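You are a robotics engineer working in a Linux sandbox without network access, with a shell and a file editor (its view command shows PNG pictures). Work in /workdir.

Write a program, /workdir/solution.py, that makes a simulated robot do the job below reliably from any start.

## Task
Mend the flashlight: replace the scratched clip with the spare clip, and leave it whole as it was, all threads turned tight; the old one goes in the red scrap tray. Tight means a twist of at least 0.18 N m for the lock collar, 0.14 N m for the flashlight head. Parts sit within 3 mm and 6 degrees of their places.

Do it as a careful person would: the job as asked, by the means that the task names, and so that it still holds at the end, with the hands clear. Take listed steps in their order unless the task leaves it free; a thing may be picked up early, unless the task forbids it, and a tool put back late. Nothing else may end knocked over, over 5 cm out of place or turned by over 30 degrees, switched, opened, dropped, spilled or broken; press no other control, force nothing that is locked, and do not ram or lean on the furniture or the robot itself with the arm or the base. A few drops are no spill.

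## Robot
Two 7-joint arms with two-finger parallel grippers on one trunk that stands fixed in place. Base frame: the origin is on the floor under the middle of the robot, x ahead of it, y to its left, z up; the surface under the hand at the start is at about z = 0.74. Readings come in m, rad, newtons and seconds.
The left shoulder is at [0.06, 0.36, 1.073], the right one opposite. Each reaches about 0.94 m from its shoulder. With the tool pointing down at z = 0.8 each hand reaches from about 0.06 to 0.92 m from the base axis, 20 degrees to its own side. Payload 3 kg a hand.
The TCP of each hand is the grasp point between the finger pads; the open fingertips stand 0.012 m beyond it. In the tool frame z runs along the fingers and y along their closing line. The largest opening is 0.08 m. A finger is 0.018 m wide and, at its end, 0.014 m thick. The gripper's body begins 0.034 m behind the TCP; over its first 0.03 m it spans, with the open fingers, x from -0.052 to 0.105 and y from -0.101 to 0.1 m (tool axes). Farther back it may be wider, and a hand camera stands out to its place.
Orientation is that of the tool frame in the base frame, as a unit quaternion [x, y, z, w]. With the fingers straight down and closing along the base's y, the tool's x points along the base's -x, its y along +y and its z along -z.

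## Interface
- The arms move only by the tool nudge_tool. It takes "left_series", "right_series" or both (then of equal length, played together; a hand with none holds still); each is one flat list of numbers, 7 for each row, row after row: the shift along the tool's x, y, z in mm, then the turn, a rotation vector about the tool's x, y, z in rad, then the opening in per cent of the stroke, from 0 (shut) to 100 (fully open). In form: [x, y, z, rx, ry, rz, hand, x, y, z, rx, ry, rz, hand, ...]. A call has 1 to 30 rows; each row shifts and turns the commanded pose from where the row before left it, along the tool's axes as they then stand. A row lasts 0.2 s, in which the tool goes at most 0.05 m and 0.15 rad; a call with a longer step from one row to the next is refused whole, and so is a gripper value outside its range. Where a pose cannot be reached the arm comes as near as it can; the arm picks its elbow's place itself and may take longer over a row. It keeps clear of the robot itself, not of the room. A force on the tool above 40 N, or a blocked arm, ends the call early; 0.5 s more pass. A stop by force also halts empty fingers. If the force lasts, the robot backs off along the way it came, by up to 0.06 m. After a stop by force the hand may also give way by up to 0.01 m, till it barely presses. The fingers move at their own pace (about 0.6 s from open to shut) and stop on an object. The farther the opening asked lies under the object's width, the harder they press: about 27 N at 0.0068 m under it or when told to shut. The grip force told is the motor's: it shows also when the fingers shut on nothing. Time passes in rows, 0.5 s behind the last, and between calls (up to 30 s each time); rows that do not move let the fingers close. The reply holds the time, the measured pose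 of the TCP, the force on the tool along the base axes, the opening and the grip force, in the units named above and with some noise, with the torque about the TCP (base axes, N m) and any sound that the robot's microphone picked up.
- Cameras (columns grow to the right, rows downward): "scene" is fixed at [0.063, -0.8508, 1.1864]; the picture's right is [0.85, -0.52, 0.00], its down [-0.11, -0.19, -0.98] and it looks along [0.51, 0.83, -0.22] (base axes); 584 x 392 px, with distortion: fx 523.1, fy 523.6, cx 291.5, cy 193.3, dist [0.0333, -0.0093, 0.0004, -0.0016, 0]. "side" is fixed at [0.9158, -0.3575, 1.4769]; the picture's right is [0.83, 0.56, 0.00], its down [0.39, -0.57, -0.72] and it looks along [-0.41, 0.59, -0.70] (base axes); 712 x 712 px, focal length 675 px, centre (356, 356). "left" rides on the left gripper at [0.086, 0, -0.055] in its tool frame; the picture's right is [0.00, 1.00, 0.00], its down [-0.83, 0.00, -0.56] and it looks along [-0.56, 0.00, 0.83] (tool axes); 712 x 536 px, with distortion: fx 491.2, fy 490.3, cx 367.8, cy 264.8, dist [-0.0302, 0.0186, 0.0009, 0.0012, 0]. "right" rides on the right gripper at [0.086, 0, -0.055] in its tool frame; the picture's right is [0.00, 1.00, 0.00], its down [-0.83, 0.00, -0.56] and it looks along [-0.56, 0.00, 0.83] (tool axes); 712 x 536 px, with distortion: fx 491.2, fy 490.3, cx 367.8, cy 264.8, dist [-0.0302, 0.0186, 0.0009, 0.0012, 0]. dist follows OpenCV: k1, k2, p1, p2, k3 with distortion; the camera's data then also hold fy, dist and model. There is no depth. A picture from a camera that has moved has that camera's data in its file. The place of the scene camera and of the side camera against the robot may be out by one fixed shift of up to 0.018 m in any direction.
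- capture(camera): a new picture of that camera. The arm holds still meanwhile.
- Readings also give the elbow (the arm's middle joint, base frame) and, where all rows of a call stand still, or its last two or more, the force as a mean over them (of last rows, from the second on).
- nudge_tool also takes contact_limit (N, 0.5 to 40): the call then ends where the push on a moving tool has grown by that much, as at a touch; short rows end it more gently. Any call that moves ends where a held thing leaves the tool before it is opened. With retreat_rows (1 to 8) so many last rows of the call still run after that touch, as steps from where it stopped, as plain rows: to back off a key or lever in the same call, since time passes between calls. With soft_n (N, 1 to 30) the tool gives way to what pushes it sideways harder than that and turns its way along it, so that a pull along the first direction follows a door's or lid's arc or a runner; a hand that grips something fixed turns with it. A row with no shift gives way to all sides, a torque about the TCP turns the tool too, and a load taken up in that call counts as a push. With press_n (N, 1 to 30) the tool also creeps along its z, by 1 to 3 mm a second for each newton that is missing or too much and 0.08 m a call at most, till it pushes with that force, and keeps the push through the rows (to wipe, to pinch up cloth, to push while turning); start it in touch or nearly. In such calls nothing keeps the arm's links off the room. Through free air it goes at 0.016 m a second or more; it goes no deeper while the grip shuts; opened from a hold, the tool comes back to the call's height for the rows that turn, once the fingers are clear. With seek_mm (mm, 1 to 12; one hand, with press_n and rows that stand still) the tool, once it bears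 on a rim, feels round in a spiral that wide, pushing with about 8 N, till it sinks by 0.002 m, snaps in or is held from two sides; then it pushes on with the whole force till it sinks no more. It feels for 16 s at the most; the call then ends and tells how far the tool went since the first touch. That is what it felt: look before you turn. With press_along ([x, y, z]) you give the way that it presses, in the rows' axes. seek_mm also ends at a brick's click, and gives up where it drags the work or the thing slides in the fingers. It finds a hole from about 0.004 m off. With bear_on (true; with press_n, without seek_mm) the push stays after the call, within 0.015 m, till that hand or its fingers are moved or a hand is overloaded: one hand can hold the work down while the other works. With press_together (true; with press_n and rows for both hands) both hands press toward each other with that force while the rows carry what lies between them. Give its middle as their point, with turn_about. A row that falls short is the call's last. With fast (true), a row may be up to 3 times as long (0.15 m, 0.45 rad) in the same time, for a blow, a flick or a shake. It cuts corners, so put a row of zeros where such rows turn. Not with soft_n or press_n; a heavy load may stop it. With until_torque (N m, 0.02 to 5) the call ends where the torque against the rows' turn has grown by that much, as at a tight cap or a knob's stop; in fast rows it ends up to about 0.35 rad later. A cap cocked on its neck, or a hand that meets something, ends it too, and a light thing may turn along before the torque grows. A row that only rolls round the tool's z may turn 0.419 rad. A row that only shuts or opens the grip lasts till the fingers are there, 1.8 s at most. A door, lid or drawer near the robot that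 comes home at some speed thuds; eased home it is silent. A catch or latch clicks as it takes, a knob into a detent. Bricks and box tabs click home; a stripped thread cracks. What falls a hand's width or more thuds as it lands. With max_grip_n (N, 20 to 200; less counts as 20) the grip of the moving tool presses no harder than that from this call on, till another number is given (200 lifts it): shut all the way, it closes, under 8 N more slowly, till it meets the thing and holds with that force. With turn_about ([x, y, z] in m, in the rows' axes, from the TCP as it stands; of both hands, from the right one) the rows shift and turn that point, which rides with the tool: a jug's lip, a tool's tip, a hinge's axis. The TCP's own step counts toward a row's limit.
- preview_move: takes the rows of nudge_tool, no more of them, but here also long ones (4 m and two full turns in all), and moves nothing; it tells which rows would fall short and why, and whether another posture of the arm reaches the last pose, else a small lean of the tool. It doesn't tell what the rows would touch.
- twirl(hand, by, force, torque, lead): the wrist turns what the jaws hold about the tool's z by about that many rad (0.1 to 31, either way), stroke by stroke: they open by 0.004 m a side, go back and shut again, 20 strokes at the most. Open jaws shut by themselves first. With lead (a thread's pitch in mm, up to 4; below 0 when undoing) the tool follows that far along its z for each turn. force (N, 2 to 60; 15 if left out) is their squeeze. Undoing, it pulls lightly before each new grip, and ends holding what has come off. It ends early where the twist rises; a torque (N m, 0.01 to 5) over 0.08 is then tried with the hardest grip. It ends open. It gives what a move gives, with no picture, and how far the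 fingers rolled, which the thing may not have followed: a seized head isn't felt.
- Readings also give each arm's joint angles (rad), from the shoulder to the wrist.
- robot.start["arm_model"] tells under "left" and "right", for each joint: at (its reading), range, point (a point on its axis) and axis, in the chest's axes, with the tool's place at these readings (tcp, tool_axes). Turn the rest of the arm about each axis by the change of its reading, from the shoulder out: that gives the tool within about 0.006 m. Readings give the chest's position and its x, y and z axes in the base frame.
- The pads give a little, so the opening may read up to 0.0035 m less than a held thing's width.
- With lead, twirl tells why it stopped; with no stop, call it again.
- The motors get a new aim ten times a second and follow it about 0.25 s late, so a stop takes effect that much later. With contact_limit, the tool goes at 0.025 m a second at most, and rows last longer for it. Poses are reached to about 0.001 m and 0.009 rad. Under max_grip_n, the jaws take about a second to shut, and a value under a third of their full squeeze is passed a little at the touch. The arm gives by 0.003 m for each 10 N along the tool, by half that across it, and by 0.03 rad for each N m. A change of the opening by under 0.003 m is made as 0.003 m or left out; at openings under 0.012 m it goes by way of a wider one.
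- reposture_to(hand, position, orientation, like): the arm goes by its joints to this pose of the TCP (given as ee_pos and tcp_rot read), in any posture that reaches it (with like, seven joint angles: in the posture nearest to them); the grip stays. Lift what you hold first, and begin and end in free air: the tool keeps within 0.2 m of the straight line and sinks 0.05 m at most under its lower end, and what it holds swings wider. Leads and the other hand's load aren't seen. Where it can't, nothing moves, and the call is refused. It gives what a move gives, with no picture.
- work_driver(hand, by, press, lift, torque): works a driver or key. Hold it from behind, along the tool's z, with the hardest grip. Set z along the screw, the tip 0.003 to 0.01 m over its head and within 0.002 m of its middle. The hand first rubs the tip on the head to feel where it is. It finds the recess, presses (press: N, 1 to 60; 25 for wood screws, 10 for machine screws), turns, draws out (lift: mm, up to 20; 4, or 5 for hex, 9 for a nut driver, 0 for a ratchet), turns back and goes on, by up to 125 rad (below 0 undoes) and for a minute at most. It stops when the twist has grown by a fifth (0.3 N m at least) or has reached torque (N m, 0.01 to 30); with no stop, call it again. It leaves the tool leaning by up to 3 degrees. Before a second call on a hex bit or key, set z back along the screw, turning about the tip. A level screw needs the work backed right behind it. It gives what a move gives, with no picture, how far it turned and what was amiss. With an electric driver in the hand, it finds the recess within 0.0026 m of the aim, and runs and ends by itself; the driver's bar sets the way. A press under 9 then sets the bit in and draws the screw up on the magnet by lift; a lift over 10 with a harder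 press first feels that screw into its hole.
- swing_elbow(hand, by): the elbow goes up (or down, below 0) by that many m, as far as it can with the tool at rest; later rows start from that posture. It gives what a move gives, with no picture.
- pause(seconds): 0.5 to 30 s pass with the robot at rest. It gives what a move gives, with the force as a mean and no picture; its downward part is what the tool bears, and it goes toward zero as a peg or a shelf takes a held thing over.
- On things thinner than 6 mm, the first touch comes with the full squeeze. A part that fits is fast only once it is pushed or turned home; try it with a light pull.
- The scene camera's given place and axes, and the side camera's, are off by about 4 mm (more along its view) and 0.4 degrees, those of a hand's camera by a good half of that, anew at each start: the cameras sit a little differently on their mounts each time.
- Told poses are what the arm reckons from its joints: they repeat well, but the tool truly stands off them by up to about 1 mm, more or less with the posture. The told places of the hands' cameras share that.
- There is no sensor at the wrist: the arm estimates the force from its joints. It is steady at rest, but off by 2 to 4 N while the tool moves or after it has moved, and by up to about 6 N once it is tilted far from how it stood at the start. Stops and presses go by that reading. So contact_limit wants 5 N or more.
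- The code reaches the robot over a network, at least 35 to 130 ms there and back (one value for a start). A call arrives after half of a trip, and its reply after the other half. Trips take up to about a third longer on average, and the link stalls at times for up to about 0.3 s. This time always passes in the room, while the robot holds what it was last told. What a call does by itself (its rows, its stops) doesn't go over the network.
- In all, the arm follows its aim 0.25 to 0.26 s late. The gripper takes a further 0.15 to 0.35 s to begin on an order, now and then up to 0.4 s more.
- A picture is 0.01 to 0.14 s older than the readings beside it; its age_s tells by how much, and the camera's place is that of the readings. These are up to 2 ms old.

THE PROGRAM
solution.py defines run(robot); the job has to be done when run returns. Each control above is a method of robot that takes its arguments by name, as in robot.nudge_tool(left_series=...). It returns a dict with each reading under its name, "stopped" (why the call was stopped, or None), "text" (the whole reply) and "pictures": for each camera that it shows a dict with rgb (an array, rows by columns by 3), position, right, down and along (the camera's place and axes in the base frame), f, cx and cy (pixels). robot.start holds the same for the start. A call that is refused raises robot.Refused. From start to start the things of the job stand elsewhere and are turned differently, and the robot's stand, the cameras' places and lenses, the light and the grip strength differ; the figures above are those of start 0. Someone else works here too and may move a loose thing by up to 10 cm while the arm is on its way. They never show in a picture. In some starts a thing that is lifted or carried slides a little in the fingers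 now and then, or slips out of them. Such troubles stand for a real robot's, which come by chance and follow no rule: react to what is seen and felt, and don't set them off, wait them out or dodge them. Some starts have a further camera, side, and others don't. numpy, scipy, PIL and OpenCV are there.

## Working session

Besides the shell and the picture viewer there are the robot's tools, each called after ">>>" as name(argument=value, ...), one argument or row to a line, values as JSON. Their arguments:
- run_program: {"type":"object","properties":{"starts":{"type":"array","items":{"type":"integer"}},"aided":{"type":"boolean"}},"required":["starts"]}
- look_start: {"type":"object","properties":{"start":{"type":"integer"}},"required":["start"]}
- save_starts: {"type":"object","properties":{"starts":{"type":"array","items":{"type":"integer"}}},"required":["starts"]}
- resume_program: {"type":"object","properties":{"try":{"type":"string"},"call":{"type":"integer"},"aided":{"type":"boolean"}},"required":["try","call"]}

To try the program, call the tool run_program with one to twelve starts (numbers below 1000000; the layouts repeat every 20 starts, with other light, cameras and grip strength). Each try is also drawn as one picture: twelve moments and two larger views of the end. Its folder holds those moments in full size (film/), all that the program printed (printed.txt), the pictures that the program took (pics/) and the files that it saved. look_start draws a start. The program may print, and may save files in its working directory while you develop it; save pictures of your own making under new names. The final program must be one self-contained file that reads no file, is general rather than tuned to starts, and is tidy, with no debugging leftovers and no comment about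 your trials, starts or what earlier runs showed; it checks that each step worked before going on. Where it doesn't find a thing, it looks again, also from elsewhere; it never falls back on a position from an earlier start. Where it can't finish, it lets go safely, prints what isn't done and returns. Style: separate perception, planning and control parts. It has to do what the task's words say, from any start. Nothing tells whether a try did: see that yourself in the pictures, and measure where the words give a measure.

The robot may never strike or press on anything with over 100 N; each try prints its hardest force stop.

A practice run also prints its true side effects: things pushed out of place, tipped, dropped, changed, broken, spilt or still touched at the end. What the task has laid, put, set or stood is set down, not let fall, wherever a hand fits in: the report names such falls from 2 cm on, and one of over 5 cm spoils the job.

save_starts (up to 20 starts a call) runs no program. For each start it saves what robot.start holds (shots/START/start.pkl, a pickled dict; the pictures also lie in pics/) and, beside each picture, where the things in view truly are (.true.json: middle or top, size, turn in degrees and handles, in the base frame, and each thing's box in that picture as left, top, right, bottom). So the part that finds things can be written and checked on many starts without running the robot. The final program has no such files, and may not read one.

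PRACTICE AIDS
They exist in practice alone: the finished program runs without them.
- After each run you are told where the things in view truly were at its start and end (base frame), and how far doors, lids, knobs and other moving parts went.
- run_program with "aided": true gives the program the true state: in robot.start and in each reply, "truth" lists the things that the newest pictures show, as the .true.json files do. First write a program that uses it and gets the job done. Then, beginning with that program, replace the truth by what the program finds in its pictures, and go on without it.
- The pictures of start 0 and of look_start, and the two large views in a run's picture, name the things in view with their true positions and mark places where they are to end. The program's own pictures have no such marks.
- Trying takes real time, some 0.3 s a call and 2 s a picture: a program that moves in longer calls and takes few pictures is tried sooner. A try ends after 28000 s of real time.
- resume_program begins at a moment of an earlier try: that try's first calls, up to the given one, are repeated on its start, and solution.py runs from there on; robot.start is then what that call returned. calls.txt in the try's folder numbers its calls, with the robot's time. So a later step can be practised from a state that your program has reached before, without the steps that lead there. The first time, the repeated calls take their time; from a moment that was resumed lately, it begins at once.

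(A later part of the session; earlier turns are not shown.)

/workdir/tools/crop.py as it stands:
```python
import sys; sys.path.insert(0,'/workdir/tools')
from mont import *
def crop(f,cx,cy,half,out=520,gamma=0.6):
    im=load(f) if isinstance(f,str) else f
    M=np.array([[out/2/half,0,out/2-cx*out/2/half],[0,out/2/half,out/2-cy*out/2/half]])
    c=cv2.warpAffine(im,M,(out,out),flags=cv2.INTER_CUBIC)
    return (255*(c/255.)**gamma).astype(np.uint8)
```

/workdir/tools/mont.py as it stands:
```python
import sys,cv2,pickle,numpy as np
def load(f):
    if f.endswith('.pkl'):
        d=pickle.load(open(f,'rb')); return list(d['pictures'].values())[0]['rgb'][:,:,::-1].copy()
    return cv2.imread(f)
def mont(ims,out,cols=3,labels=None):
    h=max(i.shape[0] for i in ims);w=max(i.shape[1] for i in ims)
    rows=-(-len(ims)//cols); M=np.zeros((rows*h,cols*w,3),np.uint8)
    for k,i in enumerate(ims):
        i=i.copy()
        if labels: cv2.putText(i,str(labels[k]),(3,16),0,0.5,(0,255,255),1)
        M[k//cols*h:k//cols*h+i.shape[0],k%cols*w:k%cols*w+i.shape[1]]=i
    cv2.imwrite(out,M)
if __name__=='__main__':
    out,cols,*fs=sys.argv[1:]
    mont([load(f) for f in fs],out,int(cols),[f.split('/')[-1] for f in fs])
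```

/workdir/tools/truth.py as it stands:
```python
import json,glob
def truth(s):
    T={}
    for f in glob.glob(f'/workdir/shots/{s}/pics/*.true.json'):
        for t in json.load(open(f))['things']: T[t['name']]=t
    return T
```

View /workdir/runs/040_start155/film.png

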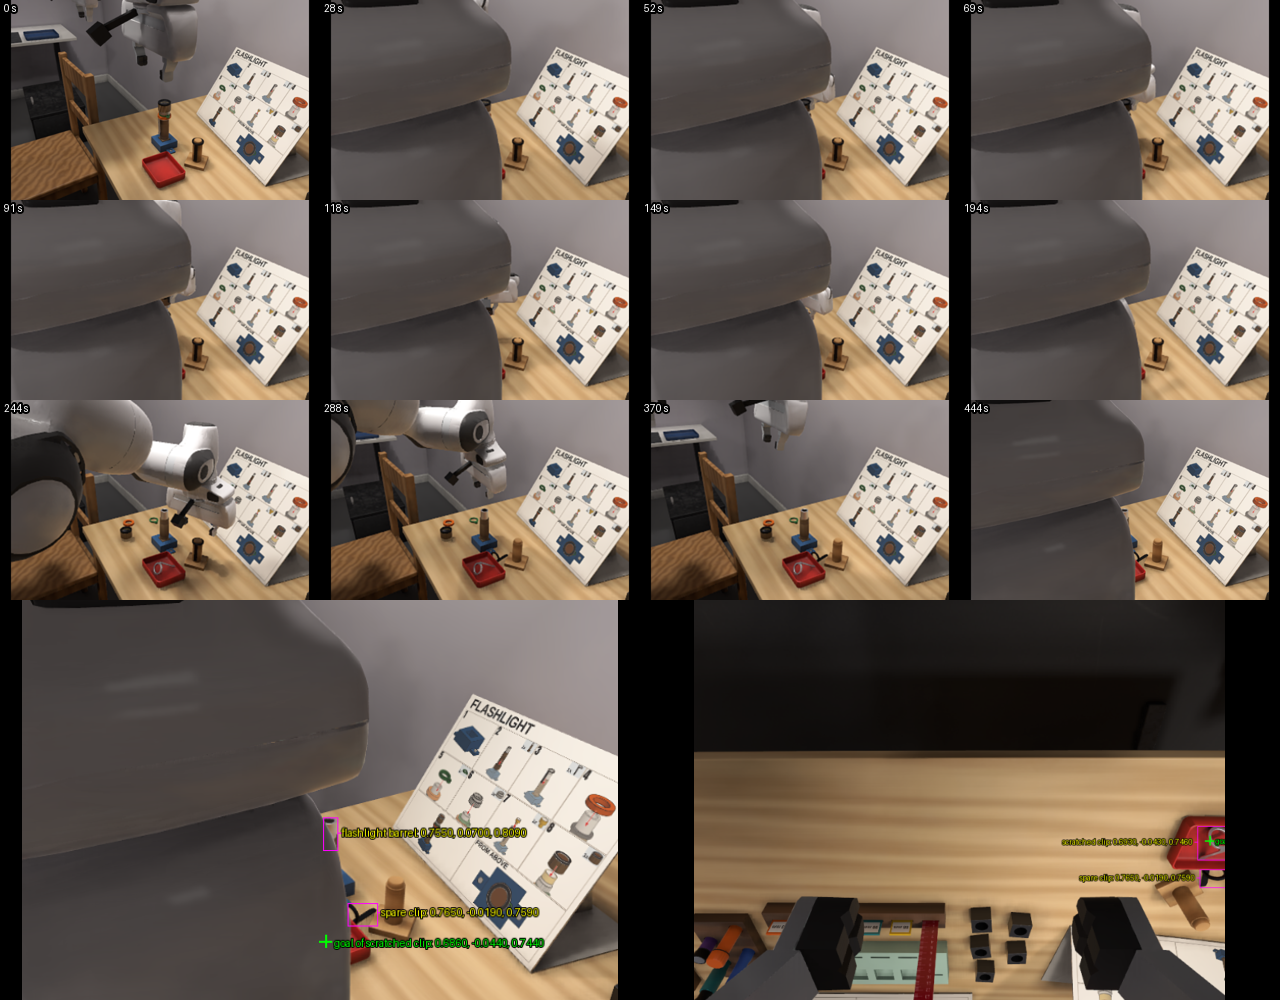

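```bash
cd /workdir; cat src/50_plan.py; ls runs/040_start155 runs/040_start155/pics | head -40
```

```text
# ======================================================================================
# Planning
# ======================================================================================

WRIST_RANGE = (-3.55, 1.95)
FINGERTIP = 0.0123
FINGER_ROOM = 0.007
HOVER = 0.045
CARD_LEAN = np.radians(28)
MOST_LEAN = np.radians(60)
MOST_LEAN_AT_NECK = np.radians(31)
SHOVE = 0.06
FLATS = range(15, 360, 30)  # the grip ring has twelve; taken by its corners, it turns in the fingers


class Block:
    """A box with round upright corners, standing on its origin, that the hand keeps clear of."""

    def __init__(self, where, half_x, half_y, height, corner=0.0):
        self.into = inverse(where @ pose(height / 2 * UP))
        self.half = np.array([half_x - corner, half_y - corner, height / 2])
        self.corner = corner

    def distance(self, points):
        beyond = np.abs(apply(self.into, points)) - self.half
        x, y, z = np.maximum(beyond, 0).T
        across = np.hypot(x, y) + np.minimum(beyond[:, :2].max(1), 0) - self.corner
        return np.min(np.hypot(np.maximum(across, 0), z) + np.minimum(np.maximum(across, beyond[:, 2]), 0))


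def post(xy, radius, top):
    return Block(upright(xy, BENCH), radius, radius, top - BENCH, radius)


def post_round(points):
    middle = (points.min(0) + points.max(0)) / 2
    return post(middle, np.linalg.norm((points - middle)[:, :2], axis=1).max(), points[:, 2].max())


def obstacles(scene, without=()):
    """Blocks round all known things; without names parts, or places whose post is left out."""
    blocks = [Block(scene.fixture, 0.032, 0.032, 0.026), Block(scene.fixture, 0.012, 0.054, 0.008)]
    if "flashlight" not in without:
        blocks += [post(scene.axis, 0.02, BENCH + 0.105), post(scene.axis, 0.013, NECK_TOP)]
        blocks += [post(scene.axis, 0.022, part.seat + part.height) for part in scene.stack()]
    if scene.peg is not None:
        blocks.append(Block(scene.peg, 0.03, 0.03, 0.01))
        if "peg" not in without:
            blocks.append(post(scene.peg[:, 3], 0.02, PEG_SEAT + 0.007))
    if scene.tray is not None:
        for side in (-1, 1):
            blocks += [Block(scene.tray @ pose((0.059 * side, 0, 0)), 0.008, 0.045, 0.025),
                       Block(scene.tray @ pose((0, 0.049 * side, 0)), 0.055, 0.008, 0.025)]
        if scene.old.place == "flashlight" and "tray" not in without:  # room for the clip that is to come
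            blocks.append(Block(scene.tray, 0.055, 0.045, 0.06))
    if scene.card is not None:
        leaning = scene.card @ pose(rotation=rotation_about((0, CARD_LEAN, 0))) @ pose((0.05, 0, 0))
        blocks.append(Block(leaning, 0.05, 0.45, 0.31))
    return blocks + [post_round(apply(part.where, part.body.points)) for part in scene.parts
                     if part.place in ("bench", "tray", "astray") and part not in without]


def surroundings(scene):
    """All that a travelling hand keeps clear of, the bench included."""
    return obstacles(scene) + [Block(upright(scene.axis, BENCH - 0.1), 1.0, 1.0, 0.1)]


HAND_BODY = np.vstack([
    box(np.linspace(-31, 31, 5), np.linspace(-101, 101, 15), [-34, -56, -78, -100]),
    box([-42], np.linspace(-60, 60, 9), [-34, -56, -78, -100]),
    box(np.linspace(-52, 105, 12), np.linspace(-30, 30, 5), [-34, -56, -78]),
    box([-60, 50], np.linspace(-45, 45, 7), np.linspace(-95, -260, 10)),
])


def hand_points(gap, load=None, grasp=None):
    """Points on the outside of the hand, and of what it holds, in the tool frame."""
    half = gap / 2 / MM
    points = [HAND_BODY]
    for z, outside in ((FINGERTIP / MM, 14), (5, 16), (-2, 17), (-9, 18), (-17, 21), (-25, 25)):
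        points.append(box([-9, -3, 3, 9], np.outer((-1, 1), (half, half + 7, half + outside)).ravel(), [z]))
    if load is not None:
        points.append(apply(inverse(grasp), load.body.points[::7]))
    return np.vstack(points)


def clearance(tool, points, blocks):
    placed = apply(tool, points)
    return min(block.distance(placed) for block in blocks)


def wrist_roll(arm, tool):
    """About what the arm's last joint reads at this pose of the tool."""
    middle = np.mean(WRIST_RANGE)
    return middle + wrap(arm.handedness * (tool_yaw(tool) - heading(tool[:3, 3] - arm.shoulder)) - middle)


def yaw_for_roll(arm, xy, roll):
    return heading(np.subtract(xy[:2], arm.shoulder[:2])) + arm.handedness * roll


def stretch(arm, tool):
    """Distance from the shoulder to the middle of the wrist."""
    flange = tool[:3, 3] - 0.207 * tool[:3, 2] - arm.shoulder
    axial = flange @ tool[:3, 2]
    return np.hypot(axial, np.linalg.norm(flange - axial * tool[:3, 2]) - 0.088)


def viewpoint(arm, tool, point, blocks):
    """A pose to look at a point from, swung toward the shoulder and raised as far as is needed."""
    axis = np.r_[direction(heading(point - arm.shoulder) - np.pi / 2), 0]
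    for _ in range(60):
        if stretch(arm, tool) > 0.69:
            tool = swung(tool, point, 0.02 * axis)
        elif clearance(tool, hand_points(arm.gap), blocks) < 0.016:
            tool = raised(tool, 0.005)
        else:
            return tool
    raise Trouble("the hand finds no place to look from")


def clears_bench(tool, points):
    """Whether the hand keeps off the bench; its fingertips may just touch."""
    return (lean_of(tool) < MOST_LEAN and apply(tool, HAND_BODY)[:, 2].min() > BENCH + 0.004
            and apply(tool, points)[:, 2].min() > BENCH - 0.002)


def effort(arm, tool, points, blocks, in_hand=False):
    """0 for a pose that is easy and roomy, more near any limit, infinite beyond one.

    Plans keep a reserve, which may be used up once the part is in the hand.
    """
    if not clears_bench(tool, points):
        return np.inf
    if any(distance(tool[:2, 3], missed[:2, 3]) < 0.03 and turn_between(tool, missed) < 0.15
           for missed in arm.missed):
        return np.inf
    reach = max(stretch(arm, tool), stretch(arm, raised(tool, 0.08)))
    slant = ramp(lean_of(tool), 0.45, MOST_LEAN)
    roll = wrist_roll(arm, tool)
    spare_roll = min(roll - WRIST_RANGE[0], WRIST_RANGE[1] - roll) - 0.25 * slant
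    if reach > 0.711 + 0.004 * in_hand or spare_roll < 0.12 - 0.03 * in_hand:
        return np.inf
    room = clearance(tool, points, blocks)
    if room < 0.001:
        return np.inf
    return (4 * ramp(reach, 0.685, 0.711) ** 2 + 2 * ramp(spare_roll, 0.5, 0.1)
            + 5 * ramp(room, 0.02, 0) ** 2 + 2 * slant)


def path_between(arm, start, end, step, turn):
    """Poses along a straight line; the tool rolls the way round that the wrist allows."""
    normal = np.cross(start[:3, 2], end[:3, 2])
    lean = normal / np.sinc(np.arctan2(np.linalg.norm(normal), start[:3, 2] @ end[:3, 2]) / np.pi)
    roll = arm.handedness * (wrist_roll(arm, start) - wrist_roll(arm, end))
    roll += wrap(heading(end[:3, 0] @ rotation_about(lean) @ start[:3, :3]) - roll)
    shift = end[:3, 3] - start[:3, 3]
    rows = max(np.linalg.norm(shift) / step, np.hypot(roll, np.linalg.norm(lean)) / turn)
    return [moved(start, share * np.r_[shift, lean]) @ upright((0, 0), 0, share * roll)
            for share in spaced(0, rows + 1e-9, 1) / (rows + 1e-9)]


def route(arm, end, points, blocks):
    """Waypoints that take the hand to a pose over whatever stands in the way."""
    start = arm.tool
    for height in np.arange(min(start[2, 3], end[2, 3]), 1.15, 0.01):
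        first, last = (raised(tool, max(height - tool[2, 3], 0)) for tool in (start, end))
        path = [first] + path_between(arm, first, last, 0.015, 0.15)
        if all(clearance(tool, points, blocks) > 0.014 for tool in path):
            return [first, last, end]
    raise Trouble("there is no free way for the hand")


def holding_angles(part):
    """Headings and leans of the hand, in a part's frame, that can hold it; each with how little it is liked."""
    yaws = np.radians(FLATS if part.is_round else part.yaws)
    if tilt(part.where) > 0.2:
        if tilt(part.where) < np.pi - 0.2:
            yaws = heading(part.where[2, :3]) + np.array([0, np.pi])
        return [(yaw, lean, 0.0) for yaw in yaws for lean in np.radians(range(-180, 180, 5))]
    leans = [(lean, 0.05 * abs(lean - part.leans[0])) for lean in part.leans]
    if part.place in ("bench", "astray"):
        leans += [(lean, 4.0) for lean in (20, -20, -35)]
    return [(yaw, np.radians(lean), dislike + (0 if part.is_round else 0.15 * rank))
            for rank, yaw in enumerate(yaws) for lean, dislike in leans]


def tips_at(point, yaw, lean):
    """Pose of the tool whose fingertips reach down to a point."""
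    height = FINGERTIP * np.cos(lean) + 0.009 * abs(np.sin(lean))
    return tool_pose(point + np.r_[-0.004 * np.sin(lean) * direction(yaw), height], yaw, lean)


def grasps(part):
    """Poses of the tool in a part's frame that can hold it, with dislikes."""
    for yaw, lean, dislike in holding_angles(part):
        grasp = tips_at(part.tips * UP, yaw, lean)
        if apply(inverse(grasp), part.body.points)[:, 2].min() > -0.03:
            yield grasp, dislike


def set_downs(part, grasp, level):
    """Poses over the origin in which a held part can be let go on a level surface, with dislikes.

    The hand leans to bring the part as near as it can to the way it should lie.
    """
    wanted = part.rests[0][0][2]
    up = wanted @ grasp[:3, :3]
    points = hand_points(part.width + 2 * FINGER_ROOM)
    options = []
    for lean in spaced(0, np.arctan2(-up[0], -up[2]), 0.09):
        where = resting(part.body, (tool_pose((0, 0, 0), 0, lean) @ inverse(grasp))[:3, :3], level)
        if clears_bench(where @ grasp, points):
            options.append((where, 16 * np.arccos(min(where[2, :3] @ wanted, 1)) ** 2))
    return sorted(options, key=lambda option: option[1])[:6]


def best_place(arm, scene, part, grasp, goal, options, least=np.inf):
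    """Of (pose, dislike) options for a held part, the pose that suits the arm best, and its cost."""
    points = hand_points(part.width + 2 * FINGER_ROOM, part, grasp)
    blocks = obstacles(scene, (part, goal))
    best = None
    for where, dislike in sorted(options, key=lambda option: option[1]):
        if dislike < least:
            cost = dislike + effort(arm, where @ grasp, points, blocks, part.place == "hand")
            if cost < least:
                best, least = where, cost
    return best, np.inf if best is None else least


def tray_places(scene, part, grasp):
    spots = [(0, 0, 0), (0.012, 0, 0), (-0.012, 0, 0), (0, 0.008, 0), (0, -0.008, 0), (0, 0, 0.015)]
    return [(shifted(rest, (scene.tray @ pose(spot))[:3, 3] - BENCH * UP),
             dislike + 20 * np.hypot(*spot[:2]) + 500 * spot[2])
            for lying, dislike in set_downs(part, grasp, TRAY_FLOOR) for rest in turned(lying, 24) for spot in spots]


def flashlight_places(scene, part, grasp):
    seat = part.seated(scene.axis)
    if lean_of(grasp) > MOST_LEAN_AT_NECK:
        return []
    if part is scene.top:
        return [(seat @ spin, 0.0) for spin in turned(np.eye(4), 24)]
    return [(moved(seat, (0, 0, 0, 0, 0, THREAD_DRAG)), 0.0)]


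def bench_places(scene, part, grasp, taken=()):
    """Free places on the bench, away from everything that the hand still has to get at."""
    others = [other.where[:2, 3] for other in scene.parts if other.place == "bench" and other is not part]
    stations = [thing[:2, 3] for thing in (scene.tray, scene.peg) if thing is not None]
    rests = [(rest, dislike + 0.3 * abs(wrap(part_yaw(rest) - part.home_yaw)))
             for lying, dislike in set_downs(part, grasp, BENCH) for rest in turned(lying, 18)]
    options = []
    for radius in (0.11, 0.135, 0.16, 0.19, 0.22):
        for angle in np.radians(range(0, 360, 15)):
            xy = scene.axis + radius * direction(angle)
            nearest = min((distance(xy, other) for other in [*others, *taken]), default=1.0)
            if nearest > 0.065 and is_bare(scene.overview, xy, 0.035):
                crowding = 6 * radius + 1.5 * ramp(radius, 0.16, 0.22) + ramp(nearest, 0.1, 0.065)
                crowding += sum(2 * ramp(distance(xy, station), 0.2, 0.1) for station in stations)
                options += [(shifted(rest, (*xy, 0)), dislike + crowding) for rest, dislike in rests]
    return options


PLACES = {"tray": tray_places, "flashlight": flashlight_places, "bench": bench_places}


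def plan_pick(arms, scene, part, goal):
    """The arm and the grasp that suit both where a part lies and where it is to go, or None.

    If no grasp takes it straight to its goal, it goes by way of the bench.
    """
    points = hand_points(part.width + 2 * FINGER_ROOM)
    blocks = obstacles(scene, (part, part.place))
    options = []
    for grasp, dislike in grasps(part):
        tool = part.where @ grasp
        for rank, arm in enumerate(arms):
            swing = abs(wrist_roll(arm, tool) - wrist_roll(arm, arm.tool))
            options.append((1.5 * rank + dislike + 0.1 * swing + effort(arm, tool, points, blocks), arm, grasp))
    options.sort(key=lambda option: option[0])
    best, least = None, np.inf
    for stop in (goal, "bench"):
        for cost, arm, grasp in options:
            if cost >= least:
                break
            if stop == "bench":
                cost += min((dislike for _, dislike in set_downs(part, grasp, BENCH)), default=np.inf)
            else:
                cost += best_place(arm, scene, part, grasp, stop, PLACES[stop](scene, part, grasp), least - cost)[1]
            if cost < least:
                best, least = (arm, grasp), cost
        if best is not None:
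            break
    return best


def awkwardness(arms, point, blocks):
    """How hard it is to get at a point on the bench: few headings suit the hand, or it is far."""
    tools = [tips_at(point, yaw, lean) for yaw in np.arange(12) * np.pi / 6 for lean in (0, -0.5)]
    barred = [all(effort(arm, tool, hand_points(0.05), blocks) == np.inf for arm in arms) for tool in tools]
    return 30 * np.mean(barred) + 50 * min(distance(arm.shoulder, point) for arm in arms)


def plan_shove(arms, scene, part):
    """The arm, and the poses between which its shut fingers push a part toward more room."""
    body = apply(part.where, part.body.points[::7])
    level = max(body[:, 2].min(), body[:, 2].max() - 0.03, BENCH) + 0.001
    upper = body[body[:, 2] > level]
    middle = np.r_[upper[:, :2].mean(0), level]
    points, blocks, itself = hand_points(0), obstacles(scene, (part,)), [post_round(upper)]
    ways = []
    for angle in np.radians(range(0, 360, 20)):
        way = np.r_[direction(angle), 0]
        rooms = [clearance(pose(step * way), body, blocks) for step in np.linspace(0, SHOVE, 5)]
        spot = middle + SHOVE * way
        if min(rooms) >= min(rooms[0], 0.003) and is_bare(scene.overview, spot[:2] + 0.01 * way[:2], 0.025, (), 0.5):
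            ways.append((awkwardness(arms, spot, blocks) + 8 * ramp(min(rooms[1:]), 0.015, 0), angle, way))
    best, least = None, np.inf
    for dislike, angle, way in sorted(ways):
        for turn, lean in product(np.arange(12) * np.pi / 6, (0, 0.35, -0.35, -0.6)):
            if dislike >= least:
                break
            start = tips_at(middle, angle + turn, lean)
            while clearance(start, points[len(HAND_BODY):], itself) < 0.003:
                start = shifted(start, -0.003 * way)
            if clearance(start, HAND_BODY, itself) < 0.003:
                continue
            path = [shifted(start, step * way) for step in (0, SHOVE / 2, SHOVE)]
            for rank, arm in enumerate(arms):
                cost = dislike + 1.5 * rank + 2 * abs(np.sin(2 * turn)) + 100 * distance(start[:2, 3], middle[:2])
                cost += max(effort(arm, tool, points, blocks) for tool in path)
                if cost < least:
                    best, least = (arm, start, path[-1]), cost
    if best is None:
        raise Trouble(f"no hand can get at the {part.name}")
    return best
runs/040_start155:
calls.txt
film
film.png
pics
printed.txt
solution.py

runs/040_start155/pics:
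000_left.json
000_left.png
000_right.json
000_right.png
000_scene.json
000_scene.png
000_side.json
000_side.png
004_left.json
004_left.png
006_left.json
006_left.png
009_left.json
009_left.png
011_left.json
011_left.png
014_left.json
014_left.png
017_left.json
017_left.png
020_left.json
020_left.png
059_left.json
059_left.png
061_left.json
061_left.png
065_left.json
065_left.png
073_left.json
073_left.png
076_left.json
```

```bash
cd /workdir; tail -45 runs/040_start155/calls.txt | cut -c1-170; ls runs/040_start155/pics/*.png | tail -22; cat tools/lib.py; cat tools/dbg.py
```

```text
169 341.1 s nudge_tool
170 341.4 s capture
171 344.1 s nudge_tool
172 344.2 s capture
173 351.1 s nudge_tool
174 351.1 s capture
175 355.0 s nudge_tool
176 355.1 s capture
177 361.2 s nudge_tool
178 361.3 s capture
179 363.2 s nudge_tool
180 366.8 s nudge_tool
181 366.9 s capture
182 369.6 s nudge_tool
183 369.7 s capture
184 377.2 s nudge_tool
185 377.3 s capture
186 381.1 s nudge_tool
187 381.2 s capture
188 387.5 s nudge_tool
189 387.8 s capture
190 389.3 s nudge_tool
191 392.9 s nudge_tool
192 393.0 s capture
193 395.7 s nudge_tool
194 395.8 s capture
195 402.6 s nudge_tool
196 402.7 s capture
197 406.6 s nudge_tool
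198 406.6 s capture
199 412.4 s nudge_tool
200 412.5 s capture
201 413.9 s nudge_tool
202 417.6 s nudge_tool
203 417.8 s capture
204 420.4 s nudge_tool
205 420.5 s capture
206 427.5 s nudge_tool
207 427.5 s capture
208 431.4 s nudge_tool
209 431.5 s capture
210 437.8 s nudge_tool
211 437.9 s capture
212 439.4 s nudge_tool
213 443.5 s nudge_tool
runs/040_start155/pics/201_right.png
runs/040_start155/pics/203_right.png
runs/040_start155/pics/206_right.png
runs/040_start155/pics/208_right.png
runs/040_start155/pics/211_right.png
runs/040_start155/pics/213_right.png
runs/040_start155/pics/215_right.png
runs/040_start155/pics/218_right.png
runs/040_start155/pics/221_right.png
runs/040_start155/pics/223_right.png
runs/040_start155/pics/225_right.png
runs/040_start155/pics/227_right.png
runs/040_start155/pics/231_right.png
runs/040_start155/pics/233_right.png
runs/040_start155/pics/235_right.png
runs/040_start155/pics/237_right.png
runs/040_start155/pics/240_right.png
runs/040_start155/pics/243_right.png
runs/040_start155/pics/245_right.png
runs/040_start155/pics/247_right.png
runs/040_start155/pics/249_right.png
runs/040_start155/pics/252_right.png
import glob,pickle,sys
sys.path.insert(0,'/workdir/tools')
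exec(''.join(open(f).read() for f in sorted(glob.glob('/workdir/src/[1-9]*.py'))))
from mont import mont
from truth import truth
def draw(img,view,shape,where,hidden=(),col=(0,255,255),zoom=1):
    pts,px,n=outline(view,shape,where,hidden)
    for p in px: cv2.circle(img,tuple((((p+0.5)*zoom-0.5)*16).astype(int)),12,col,-1,shift=4)
def bgr(view): return np.ascontiguousarray(view.raw[:,:,::-1]) if hasattr(view,'raw') else np.clip(view.rgb[:,:,::-1],0,255).astype(np.uint8)
from crop import crop
MOUNT=pose((0.086,0,-0.055),Rotation.from_matrix(np.column_stack([(0,1,0),(-0.8269,0,-0.5623),(-0.5623,0,0.8269)])).as_matrix())
I4=np.eye(4)
def V(f,side='left',fix=I4):
    d=pickle.load(open(f if f.endswith('pkl') else f'/workdir/runs/{f}.pkl','rb')); p=d['pictures'][side]
    tool=pose(d[side+'_ee_pos'],told_camera(p)[:3,:3]@MOUNT[:3,:3].T)
    v=View(p,tool@MOUNT@fix,tool,d[side+'_finger_gap']); v.raw=p['rgb']; v.d=d; return v
def overlay(v,items,half=120,centre=None,out=520):
    c=v.project(items[0][1][None,:3,3])[0] if centre is None else np.array(centre,float)
    im=crop(bgr(v),c[0],c[1],half,out); k=out/2/half
    for it in items:
        pts,px,n=outline(v,it[0],it[1],it[2] if len(it)>2 else ())
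        for p in px: cv2.circle(im,tuple((((p-c)*k+out/2)*16).astype(int)),16,(0,255,255),-1,shift=4)
    return im
def D(s,run='012'): return pickle.load(open(f'/workdir/runs/{run}_start{s}/data.pkl','rb'))
def W(d,fix=I4):
    side=d['side']; p=d['pictures'][side]
    tool=pose(d[side+'_ee_pos'],told_camera(p)[:3,:3]@MOUNT[:3,:3].T)
    v=View(p,tool@MOUNT@fix,tool,d[side+'_finger_gap']); v.raw=p['rgb']; v.d=d; return v
def L(run,n):
    """view and scene from a logged picture"""
    d=pickle.load(open(glob.glob(f'/workdir/runs/{run}/v{n:03d}.pkl')[0],'rb')); p=dict(d['pic']); p['rgb']=cv2.imdecode(p['rgb'],1)
    v=View(p,d['camera'],d['tool'],d['gap']); v.raw=p['rgb']; v.d=d; sc=Scene()
    for k,x in d['scene'].items(): setattr(sc,k,x)
    for part,(pl,w,h) in zip(sc.parts,d['parts']): part.place,part.where,part.home_yaw=pl,w,h
    return v,sc
def views_before(name,pat):
    out=[]; n=None
    for l in open(glob.glob(f'/workdir/runs/{name}')[0]+'/log.txt'):
        if ' look v' in l: n=int(l.split()[1][1:])
        if pat in l: out.append(n)
    return out
def sheet(ims,cols,f='/workdir/view/a.png'):
    ims=list(ims)
    while len(ims)%cols: ims.append(ims[0]*0)
    cv2.imwrite(f,np.vstack([np.hstack(ims[i:i+cols]) for i in range(0,len(ims),cols)]))
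# ---- development logging ----
import pickle as _pickle, traceback as _tb, sys as _sys
_log=open('log.txt','w'); _n=[0]; _T={}; _job=[None]; _calls=[0]
def _w(*a): print(*a,file=_log,flush=True)
def _p(m): return '[%s] y%.1f t%.1f'%(' '.join('%.1f'%v for v in m[:3,3]*1000),np.degrees(part_yaw(m)),np.degrees(tilt(m)))
def _t(m): return '[%s] y%.1f l%.1f'%(' '.join('%.1f'%v for v in m[:3,3]*1000),np.degrees(wrap(tool_yaw(m))),np.degrees(np.arccos(np.clip(-m[2,2],-1,1))))
def _who(): return '<'.join(f.name for f in _tb.extract_stack()[::-1] if f.name[0] not in '_<' and f.name not in('nudge_tool','go','play','follow','run','move','main','look'))[:50]
class _Robot:
    def __init__(s,r): s._r=r; s.start=r.start; s.Refused=r.Refused
    def nudge_tool(s,**k):
        r=s._r.nudge_tool(**k); _calls[0]+=1; side='left' if 'left_series' in k else 'right'
        m=pose(r[side+'_ee_pos'],Rotation.from_quat(r[side+'_tcp_rot']).as_matrix())
        extra=[l for l in r['text'].split('\n') if not l.startswith(('left','right','clock','chest','truth','stopped'))]
        _w('#%d t%.0f'%(_calls[0],r['clock']),side[0],_who(),_t(m),'gap%.1f'%(r[side+'_finger_gap']*1000),'G%.0f'%r[side+'_finger_force'],'Fz',r[side+'_ft_force'][2],'Tz',r[side+'_ft_torque'][2],'STOP '+r['stopped'].split(': ',1)[-1][:60] if r['stopped'] else '',extra or '')
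        return r
    def capture(s,**k):
        r=s._r.capture(**k); _calls[0]+=1; _T.clear(); _T.update({t['name']:t for t in r.get('truth',[])}); s._pic=r['pictures'][k['camera']]; return r
def _wrap(cls,name,show):
    f=getattr(cls,name) if not isinstance(cls,dict) else cls[name]
    def _g(*a,**k):
        r=f(*a,**k); _w('     ',name,show(r,*a)); return r
    setattr(cls,name,_g) if not isinstance(cls,dict) else cls.__setitem__(name,_g)
def _seen(view,arm):
    _n[0]+=1; j=_job[0]
    st={k:v for k,v in vars(j.scene).items() if isinstance(v,np.ndarray)}
    pic=dict(arm.robot._pic); pic['rgb']=cv2.imencode('.png',pic['rgb'])[1]
    _pickle.dump(dict(pic=pic,camera=view.camera,tool=view.tool,gap=view.gap,scene=st,parts=[(p.place,p.where,p.home_yaw) for p in j.scene.parts],grasp=j.grasp,truth=dict(_T)),open('v%03d.pkl'%_n[0],'wb'))
    return 'v%03d #%d %s '%(_n[0],_calls[0],_who())+'; '.join('%s %s y%s t%s'%(n,t['centre'],t['yaw'],t.get('tilt')) for n,t in _T.items() if j.held and 'centre' in t and (n==j.held.name or j.held.name=='top' and 'head' in n))
_wrap(Arm,'look',_seen)
_wrap(globals(),'fit_grasp',lambda r,v,p,g:'%s sup %.2f change mm %s deg %s -> %s'%(_job[0].held.name,r[1],((inverse(r[0])-inverse(g))[:3,3]*1000).round(1),np.degrees(rotation_vector(inverse(r[0])@g)).round(1),_p(v.tool@inverse(r[0]))))
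_wrap(Scene,'measure_axis',lambda r,s,v:(r,(s.axis*1000).round(1)))
_wrap(Scene,'measure_seated',lambda r,s,v,p:(p.name,r and _p(p.where)))
_wrap(Scene,'measure_whole',lambda r,s,v:(r,[_p(p.where) for p in s.stack() if p is not s.grip]))
_wrap(Scene,'suspects',lambda r,s,v,p:(p.name,[(x*1000).round() for x in r],_T.get('flashlight head' if p is s.top else p.name)))
_wrap(globals(),'locate',lambda r,v,p,n:(p.name,_p(r[0]),round(r[1],2)))
_wrap(globals(),'lies_in_tray',lambda r,*a:r)
_wrap(Job,'choose_place',lambda r,s,g,o:(g,_p(r),'tool',_t(r@s.grasp)))
_wrap(Scene,'find_part',lambda r,s,v,p:(p.name,r and _p(p.where)))
_wrap(Scene,'find_tray',lambda r,s,v:r and _p(s.tray))
_wrap(globals(),'calibrate',lambda r,*a:((r[0][:3,3]*1000).round(1),(rotation_vector(r[0])*1000).round(1),round(r[3],2)))
_wrap(globals(),'plan_pick',lambda r,a,s,p,g:r and (p.name,r[0].side,_t(r[1]),'world',_t(p.where@r[1])))
_wrap(globals(),'plan_shove',lambda r,a,s,p:(p.name,r[0].side,_t(r[1]),_t(r[2])))
_wrap(Job,'comes_off',lambda r,s,p:(p.name,r))
_wrap(Scene,'measure_leg',lambda r,s,v:(r,_p(s.spare.where)))
_wrap(Job,'try_twist',lambda r,*a:round(r,2))
_print=print
def print(*a,**k):
    _print(*a,**k)
    if 'file' not in k: _w('PRINT',*a)
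_init=Job.__init__
def _i(s,r): _job[0]=s; _init(s,r)
Job.__init__=_i
_run=run
def run(robot): _run(_Robot(robot))
```

```bash
cd /workdir; cat src/60_arm.py src/20_models.py; cat tools/inject.py
```

```text
# ======================================================================================
# Control: one arm
# ======================================================================================

CAMERA_MOUNT = pose((0.086, 0, -0.055), rotation_about((0, -0.5971, 0)) @ rotation_about(np.pi / 2 * UP))
FULL_OPENING = 0.08
ROW_TIME = 0.2
TOUCH = 6.0
SINKING_SPEED = 0.09
STILL = np.zeros(6)


class Arm:
    """Moves one hand and keeps its readings."""

    def __init__(self, robot, side):
        self.robot, self.side = robot, side
        self.reading = robot.start
        chest = pose(robot.start["chest position"], np.transpose(robot.start["chest axes"]))
        self.shoulder = apply(chest, robot.start["arm_model"][side]["point"][0])
        self.handedness = 1 if side == "left" else -1
        self.mount, self.calibrated = CAMERA_MOUNT, False
        self.opening = self.gap
        self.missed = []  # poses that turned out to be beyond the arm

    @property
    def tool(self):
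        rotation = Rotation.from_quat(self.reading[f"{self.side}_tcp_rot"]).as_matrix()
        return pose(self.reading[f"{self.side}_ee_pos"], rotation)

    @property
    def gap(self):
        return self.reading[f"{self.side}_finger_gap"]

    @property
    def twist(self):
        """The torque on the tool about the vertical; positive against tightening."""
        return self.reading[f"{self.side}_ft_torque"][2]

    def play(self, steps, **options):
        """Play rows of shift and turn along the tool's axes; tells why they were stopped, if so."""
        hand = np.clip(100 * self.opening / FULL_OPENING, 0, 100)
        for first in range(0, len(steps), 30):
            series = [float(value) for step in steps[first:first + 30]
                      for value in (*np.divide(step[:3], MM), *step[3:], hand)]
            self.reading = self.robot.nudge_tool(**{f"{self.side}_series": series}, **options)
            if self.reading["stopped"]:
                break
        return self.reading["stopped"]

    def follow(self, path, rests=0, **options):
        """Go from where the tool stands through a list of closely spaced poses."""
        reached, steps = self.tool, []
        for target in path:
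            change = inverse(reached) @ target
            steps.append(np.r_[change[:3, 3].round(4), rotation_vector(change).round(3)])
            reached = reached @ moved(np.eye(4), steps[-1])
        return self.play(steps + [STILL] * rests, **options)

    def go(self, *waypoints, speed=0.15):
        """Move through waypoints in free air and come to rest."""
        path = []
        for start, end in zip([self.tool, *waypoints], waypoints):
            pace = min(speed, SINKING_SPEED) if end[2, 3] < min(start[2, 3] - 0.005, 1.0) else speed
            path += path_between(self, start, end, pace * ROW_TIME, 0.13)
        stopped = self.follow(path, rests=2)
        if stopped:
            raise Trouble(f"the {self.side} arm was stopped: {stopped}")
        if distance(self.tool[:3, 3], waypoints[-1][:3, 3]) > 0.015 or turn_between(self.tool, waypoints[-1]) > 0.15:
            self.missed.append(waypoints[-1])
            raise Trouble(f"the {self.side} arm fell short of its aim")

    def line_up(self, aim):
        """Come to rest just above a pose.

        The arm stops up to a millimetre off, and corrects that only in the course of a longer move.
        """
        for height in (0.003, 0.006) * 4:
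            self.go(raised(aim, height))
            if distance(self.tool[:2, 3], aim[:2, 3]) < 0.0005:
                return

    def lift(self, height, speed=0.05):
        self.go(raised(self.tool, height), speed=speed)

    def retreat(self):
        """Rise a little, as far as the arm gets."""
        self.follow([raised(self.tool, height) for height in spaced(0, 0.06, 0.01)], rests=2)

    def lower(self, depth, creep=0.0):
        """Go straight down, the last stretch at a creep, until something is felt; tells whether it was."""
        depths = [*spaced(0, depth - creep, 0.005), *(spaced(depth - creep, depth, 0.002) if creep else ())]
        return bool(self.follow([raised(self.tool, -step) for step in depths], contact_limit=TOUCH))

    def roll(self, angle, advance=0.0, **options):
        """Turn about the tool's axis, clockwise from above, and advance along it."""
        path = [self.tool @ upright((0, 0), advance * turn / angle, turn) for turn in spaced(0, angle, 0.4)]
        return self.follow(path, **options)

    def set_fingers(self, opening, **options):
        self.opening = opening
        self.play([STILL], **options)

    def look(self):
        picture = self.robot.capture(camera=self.side)["pictures"][self.side]
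        tool = pose(self.tool[:3, 3], told_camera(picture)[:3, :3] @ CAMERA_MOUNT[:3, :3].T)
        return View(picture, tool @ self.mount, tool, self.gap)
# ======================================================================================
# Shapes of the things (profiles and corners in millimetres)
# ======================================================================================


def quads(grid):
    corners = [grid[:-1, :-1], grid[:-1, 1:], grid[1:, 1:], grid[1:, :-1]]
    return np.stack(corners, 2).reshape(-1, 4, 3) * MM


def lathe(profile, centre=(0, 0), sides=48):
    """Faces of the solid swept by a list of (radius, height) round a vertical axis."""
    circle = direction(np.linspace(0, 2 * np.pi, sides + 1)).T
    return quads(np.array([[(*(centre + radius * spoke), z) for spoke in circle] for radius, z in profile]))


def tube(inner, outer, height, bevel, centre=(0, 0), sides=48):
    """A ring whose hole is bevelled at both ends."""
    profile = [(outer, 0), (outer, height), (inner + bevel, height), (inner, height - bevel),
               (inner, bevel), (inner + bevel, 0), (outer, 0)]
    return lathe(profile, centre, sides)


def slab(half_x, half_y, heights, corner=0.0):
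    """A rectangular block with round corners; with a single height, a flat plate."""
    bend = direction(np.linspace(0, np.pi / 2, 4)).T * corner + (half_x - corner, half_y - corner)
    quarter = np.vstack([np.linspace((half_x, 0), bend[0], 7)[:-1], bend[:-1],
                         np.linspace(bend[-1], (0, half_y), 7)[:-1]])
    half = np.vstack([quarter, [(0, half_y)], quarter[:0:-1] * (-1, 1)])
    rim = np.vstack([half, -half, half[:1]])
    layers = [(0, heights[0])] + [(1, z) for z in heights] + [(0, heights[-1])]
    return quads(np.array([[(*(scale * point), z) for point in rim] for scale, z in layers]))


def clip_leg(top):
    section = [(-19.3, -4.9), (-19.3, 4.9), (-17.5, 4.9), (-17.5, -4.9), (-19.3, -4.9)]
    return quads(np.array([[(x, y, z) for x, y in section] for z in np.linspace(-56, top, 21)]))


def box(xs, ys, zs):
    return np.array([(x, y, z) for x in xs for y in ys for z in zs], float) * MM


class Shape:
    """Faces of one colour, or of none in particular, with their edges."""

    def __init__(self, colour, *pieces):
        self.colour = colour
        self.faces = np.concatenate(pieces)
        edges = np.stack([self.faces, np.roll(self.faces, 1, axis=1)], 2).reshape(-1, 2, 3)
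        _, first = np.unique(edges.mean(1).round(6) + 0.0, axis=0, return_index=True)
        self.edges = edges[first]
        self.points = self.edges.mean(1)


def finger_blocks(gap):
    """Corners, in the tool frame, of the convex blocks that make up both fingers."""
    half = gap / 2 / MM
    for sign in (-1, 1):
        yield box((-10, 10), (sign * (half - 0.3), sign * (half + 17)), (-9, 13))
        yield np.vstack([box((-12, 12), (sign * (half + 5), sign * (half + 18)), (-6,)),
                         box((-13, 13), (sign * (half + 5), sign * (half + 30)), (-36,))])


def column(*profile):
    """A rough solid of revolution, for what hides or blocks other things."""
    return lathe([(0, profile[0][1]), *profile, (0, profile[-1][1])], sides=24)


BENCH = 0.74
NECK_TOP = BENCH + 0.132
PEG_SEAT = BENCH + 0.076
TRAY_FLOOR = BENCH + 0.004
THREAD_PITCH = 0.001
THREAD_LENGTH = 0.003
THREAD_DRAG = np.radians(1.5)  # how far tightening the top turns the rings under it

FIXTURE = Shape("blue", slab(32, 32, [25.8]), slab(12, 54, [4]))
FIXTURE_TOP = Shape("blue", slab(32, 32, [25.8]))
TRAY = Shape("red", slab(55, 45, [0, 25], 10))
BEZEL = Shape("black", lathe([(0, 33.3), (20.3, 33.3), (20.3, 37.6), (19.9, 38), (0, 38)]))
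BEZEL_RIM = Shape(None, lathe([(14.8, 35.4), (14.8, 38), (19.9, 38), (20.3, 37.6), (20.3, 33.6)]))
BORE = Shape("dark", lathe([(0, -0.8), (8.45, -0.8)]))
EYE = Shape("green", tube(3, 6, 6, 0.5, (0, -21.4), 20))
LANYARD = Shape("green", tube(12.6, 17.3, 6, 1), EYE.faces)
GRIP = Shape("orange", tube(12.5, 21.3, 8, 1.2))
LEG = Shape(None, clip_leg(-2))
SPARE_LEG = Shape("dark", LEG.faces)
SPARE_RING = Shape("black", tube(12.5, 17.3, 4, 0.4))
OLD_CLIP = Shape("grey", SPARE_RING.faces, clip_leg(4))
SPARE_CLIP = Shape("black", OLD_CLIP.faces)
COLLAR = Shape("grey", column((17.6, 0), (17.6, 11.1)))
COLLAR_FACE = Shape("grey", lathe([(12.4, 0), (17.6, 0)]))

PEG_TIP = Shape(None, column((12.2, 4), (12.2, 7)))
PEG_HEAD = Shape(None, column((17.3, 0), (17.3, 4)), PEG_TIP.faces)
HEAD = Shape(None, column((20, 11.1), (20, 33.6), (20.3, 33.6), (20.3, 38)))
TOP = Shape(None, COLLAR.faces, HEAD.faces)
CLIP = Shape(None, OLD_CLIP.faces)
BARREL = Shape(None, column((15, 26), (15, 105), (12, 105), (12, 132)))
FLASHLIGHT = Shape(None, column((20, 26), (20, 108), (22, 109), (22, 161)), EYE.faces + 0.117 * UP)

LEVEL = np.eye(3)
ON_ITS_SIDE = rotation_about((0, -np.pi / 2, 0))
UPSIDE_DOWN = rotation_about((np.pi, 0, 0))
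CLIP_LYING = np.radians(56)
CLIP_RESTS = [rotation_about((0, CLIP_LYING, 0)), LEVEL, UPSIDE_DOWN,
              *(ON_ITS_SIDE @ rotation_about(roll * UP) for roll in np.radians((44, -44, 0)))]


@dataclass(eq=False)
class Part:
    """A piece that the robot handles. Its origin is the middle of its underside."""

    name: str
    look: Shape  # what it is recognised by
    rests: list  # the ways it can lie after a fall, each with what it is then recognised by
    body: Shape
    details: tuple  # the shapes whose outlines tell its pose from close by
    width: float
    seat: float  # height of its origin on the flashlight
    tips: float  # how far the fingertips stay above its origin
    yaws: tuple = ()  # headings of the hand that can take it; none for a round part
    leans: tuple = (0, 10)
    place: str = "flashlight"  # or peg, bench, tray, hand, lost, or astray: found, but not lying properly
    where: np.ndarray = None
    home_yaw: float = 0.0

    @property
    def is_round(self):
        return not self.yaws

    @property
    def height(self):
        return self.body.points[:, 2].max()

    @property
    def askew(self):
        return 0.0 if self.is_round else wrap(part_yaw(self.where) - self.home_yaw)

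    def underside(self, where):
        return apply(where, self.body.points)[:, 2].min()

    def seated(self, xy):
        return upright(xy, self.seat, self.home_yaw)
# ---- development: let parts go at random moments ----
_SEED,_CHANCE=3,{'top':(0,.7),'lanyard ring':(0,.4),'grip ring':(0,.6),'scratched clip':(.6,0),'spare clip':(1,1)}
MOST_TROUBLES=10
_st=dict(rng=None,held=None,rows=None,done=set())
_follow=Arm.follow
def _f(arm,path,rests=0,**o):
    j=_job[0]
    if j.held is not _st['held']:
        _st['held']=j.held; _st['rows']=None
        if j.held is not None:
            if _st['rng'] is None: _st['rng']=np.random.default_rng(_SEED+int(abs(j.scene.axis[0]*1e7+j.scene.axis[1]*1e8))%100000)
            key=(j.held.name,j.scene.spare.place=='flashlight')
            if key not in _st['done'] and _st['rng'].random()<_CHANCE[j.held.name][key[1]]: _st['rows']=int(_st['rng'].integers(2,45))
            _st['done'].add(key)
    if _st['rows'] is not None:
        if _st['rows']<len(path):
            k=_st['rows']; _st['rows']=None
            r=_follow(arm,path[:k+1],0,**o)
            arm.set_fingers(arm.gap+.005); arm.play([STILL]); arm.set_fingers(0)
            _w('INJECT',j.held.name,_t(arm.tool))
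            arm.reading=dict(arm.reading,stopped='the held thing left the tool (injected)'); return arm.reading['stopped']
        _st['rows']-=len(path)
    return _follow(arm,path,rests,**o)
Arm.follow=_f
```

```bash
cd /workdir; sed -n 120,170p runs/040_start155/calls.txt | cut -c1-100 | tr '\n' ';'; ls runs/040_start155/pics/*.png | sed 's/.*\///' | tr '\n' ' '; python3 - <<'P'
import cv2,numpy as np,glob
fs=sorted(glob.glob('runs/040_start155/pics/*_right.png'))[-16:]
ims=[]
for f in fs[:12]:
    im=cv2.imread(f); im=cv2.resize(im,(474,357)); cv2.putText(im,f[-13:-4],(5,20),0,.6,(0,255,255),2); ims.append(im)
cv2.imwrite('view/a.png',np.vstack([np.hstack(ims[i:i+3]) for i in range(0,12,3)]))
P
```

```text
120 234.1 s nudge_tool;121 234.2 s capture;122 237.7 s nudge_tool;123 237.7 s capture;124 243.6 s nudge_tool;125 243.6 s capture;126 246.1 s nudge_tool;127 246.1 s capture;128 248.7 s nudge_tool;129 251.1 s nudge_tool;130 252.3 s nudge_tool;131 253.9 s nudge_tool;132 255.3 s nudge_tool;133 257.6 s nudge_tool;134 258.8 s nudge_tool;135 261.2 s nudge_tool;136 263.4 s nudge_tool;137 263.5 s capture;138 266.2 s nudge_tool;139 266.3 s capture;140 272.9 s nudge_tool;141 273.0 s capture;142 276.9 s nudge_tool;143 277.0 s capture;144 282.9 s nudge_tool;145 283.0 s capture;146 284.7 s nudge_tool;147 288.3 s nudge_tool;148 288.4 s capture;149 291.1 s nudge_tool;150 291.2 s capture;151 298.9 s nudge_tool;152 299.0 s capture;153 302.9 s nudge_tool;154 303.0 s capture;155 309.5 s nudge_tool;156 309.6 s capture;157 311.4 s nudge_tool;158 315.0 s nudge_tool;159 315.1 s capture;160 317.8 s nudge_tool;161 317.9 s capture;162 325.2 s nudge_tool;163 325.3 s capture;164 329.2 s nudge_tool;165 329.2 s capture;166 335.7 s nudge_tool;167 335.8 s capture;168 337.5 s nudge_tool;169 341.1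 s nudge_tool;170 341.4 s capture;000_left.png 000_right.png 000_scene.png 000_side.png 004_left.png 006_left.png 009_left.png 011_left.png 014_left.png 017_left.png 020_left.png 059_left.png 061_left.png 065_left.png 073_left.png 076_left.png 082_left.png 084_left.png 088_left.png 095_left.png 098_left.png 104_left.png 106_left.png 109_left.png 117_left.png 119_left.png 125_left.png 127_left.png 132_left.png 139_left.png 141_left.png 146_right.png 149_right.png 151_right.png 153_right.png 156_right.png 158_right.png 169_right.png 171_right.png 174_right.png 176_right.png 178_right.png 182_right.png 184_right.png 186_right.png 188_right.png 191_right.png 194_right.png 196_right.png 198_right.png 201_right.png 203_right.png 206_right.png 208_right.png 211_right.png 213_right.png 215_right.png 218_right.png 221_right.png 223_right.png 225_right.png 227_right.png 231_right.png 233_right.png 235_right.png 237_right.png 240_right.png 243_right.png 245_right.png 247_right.png 249_right.png 252_right.png 
```

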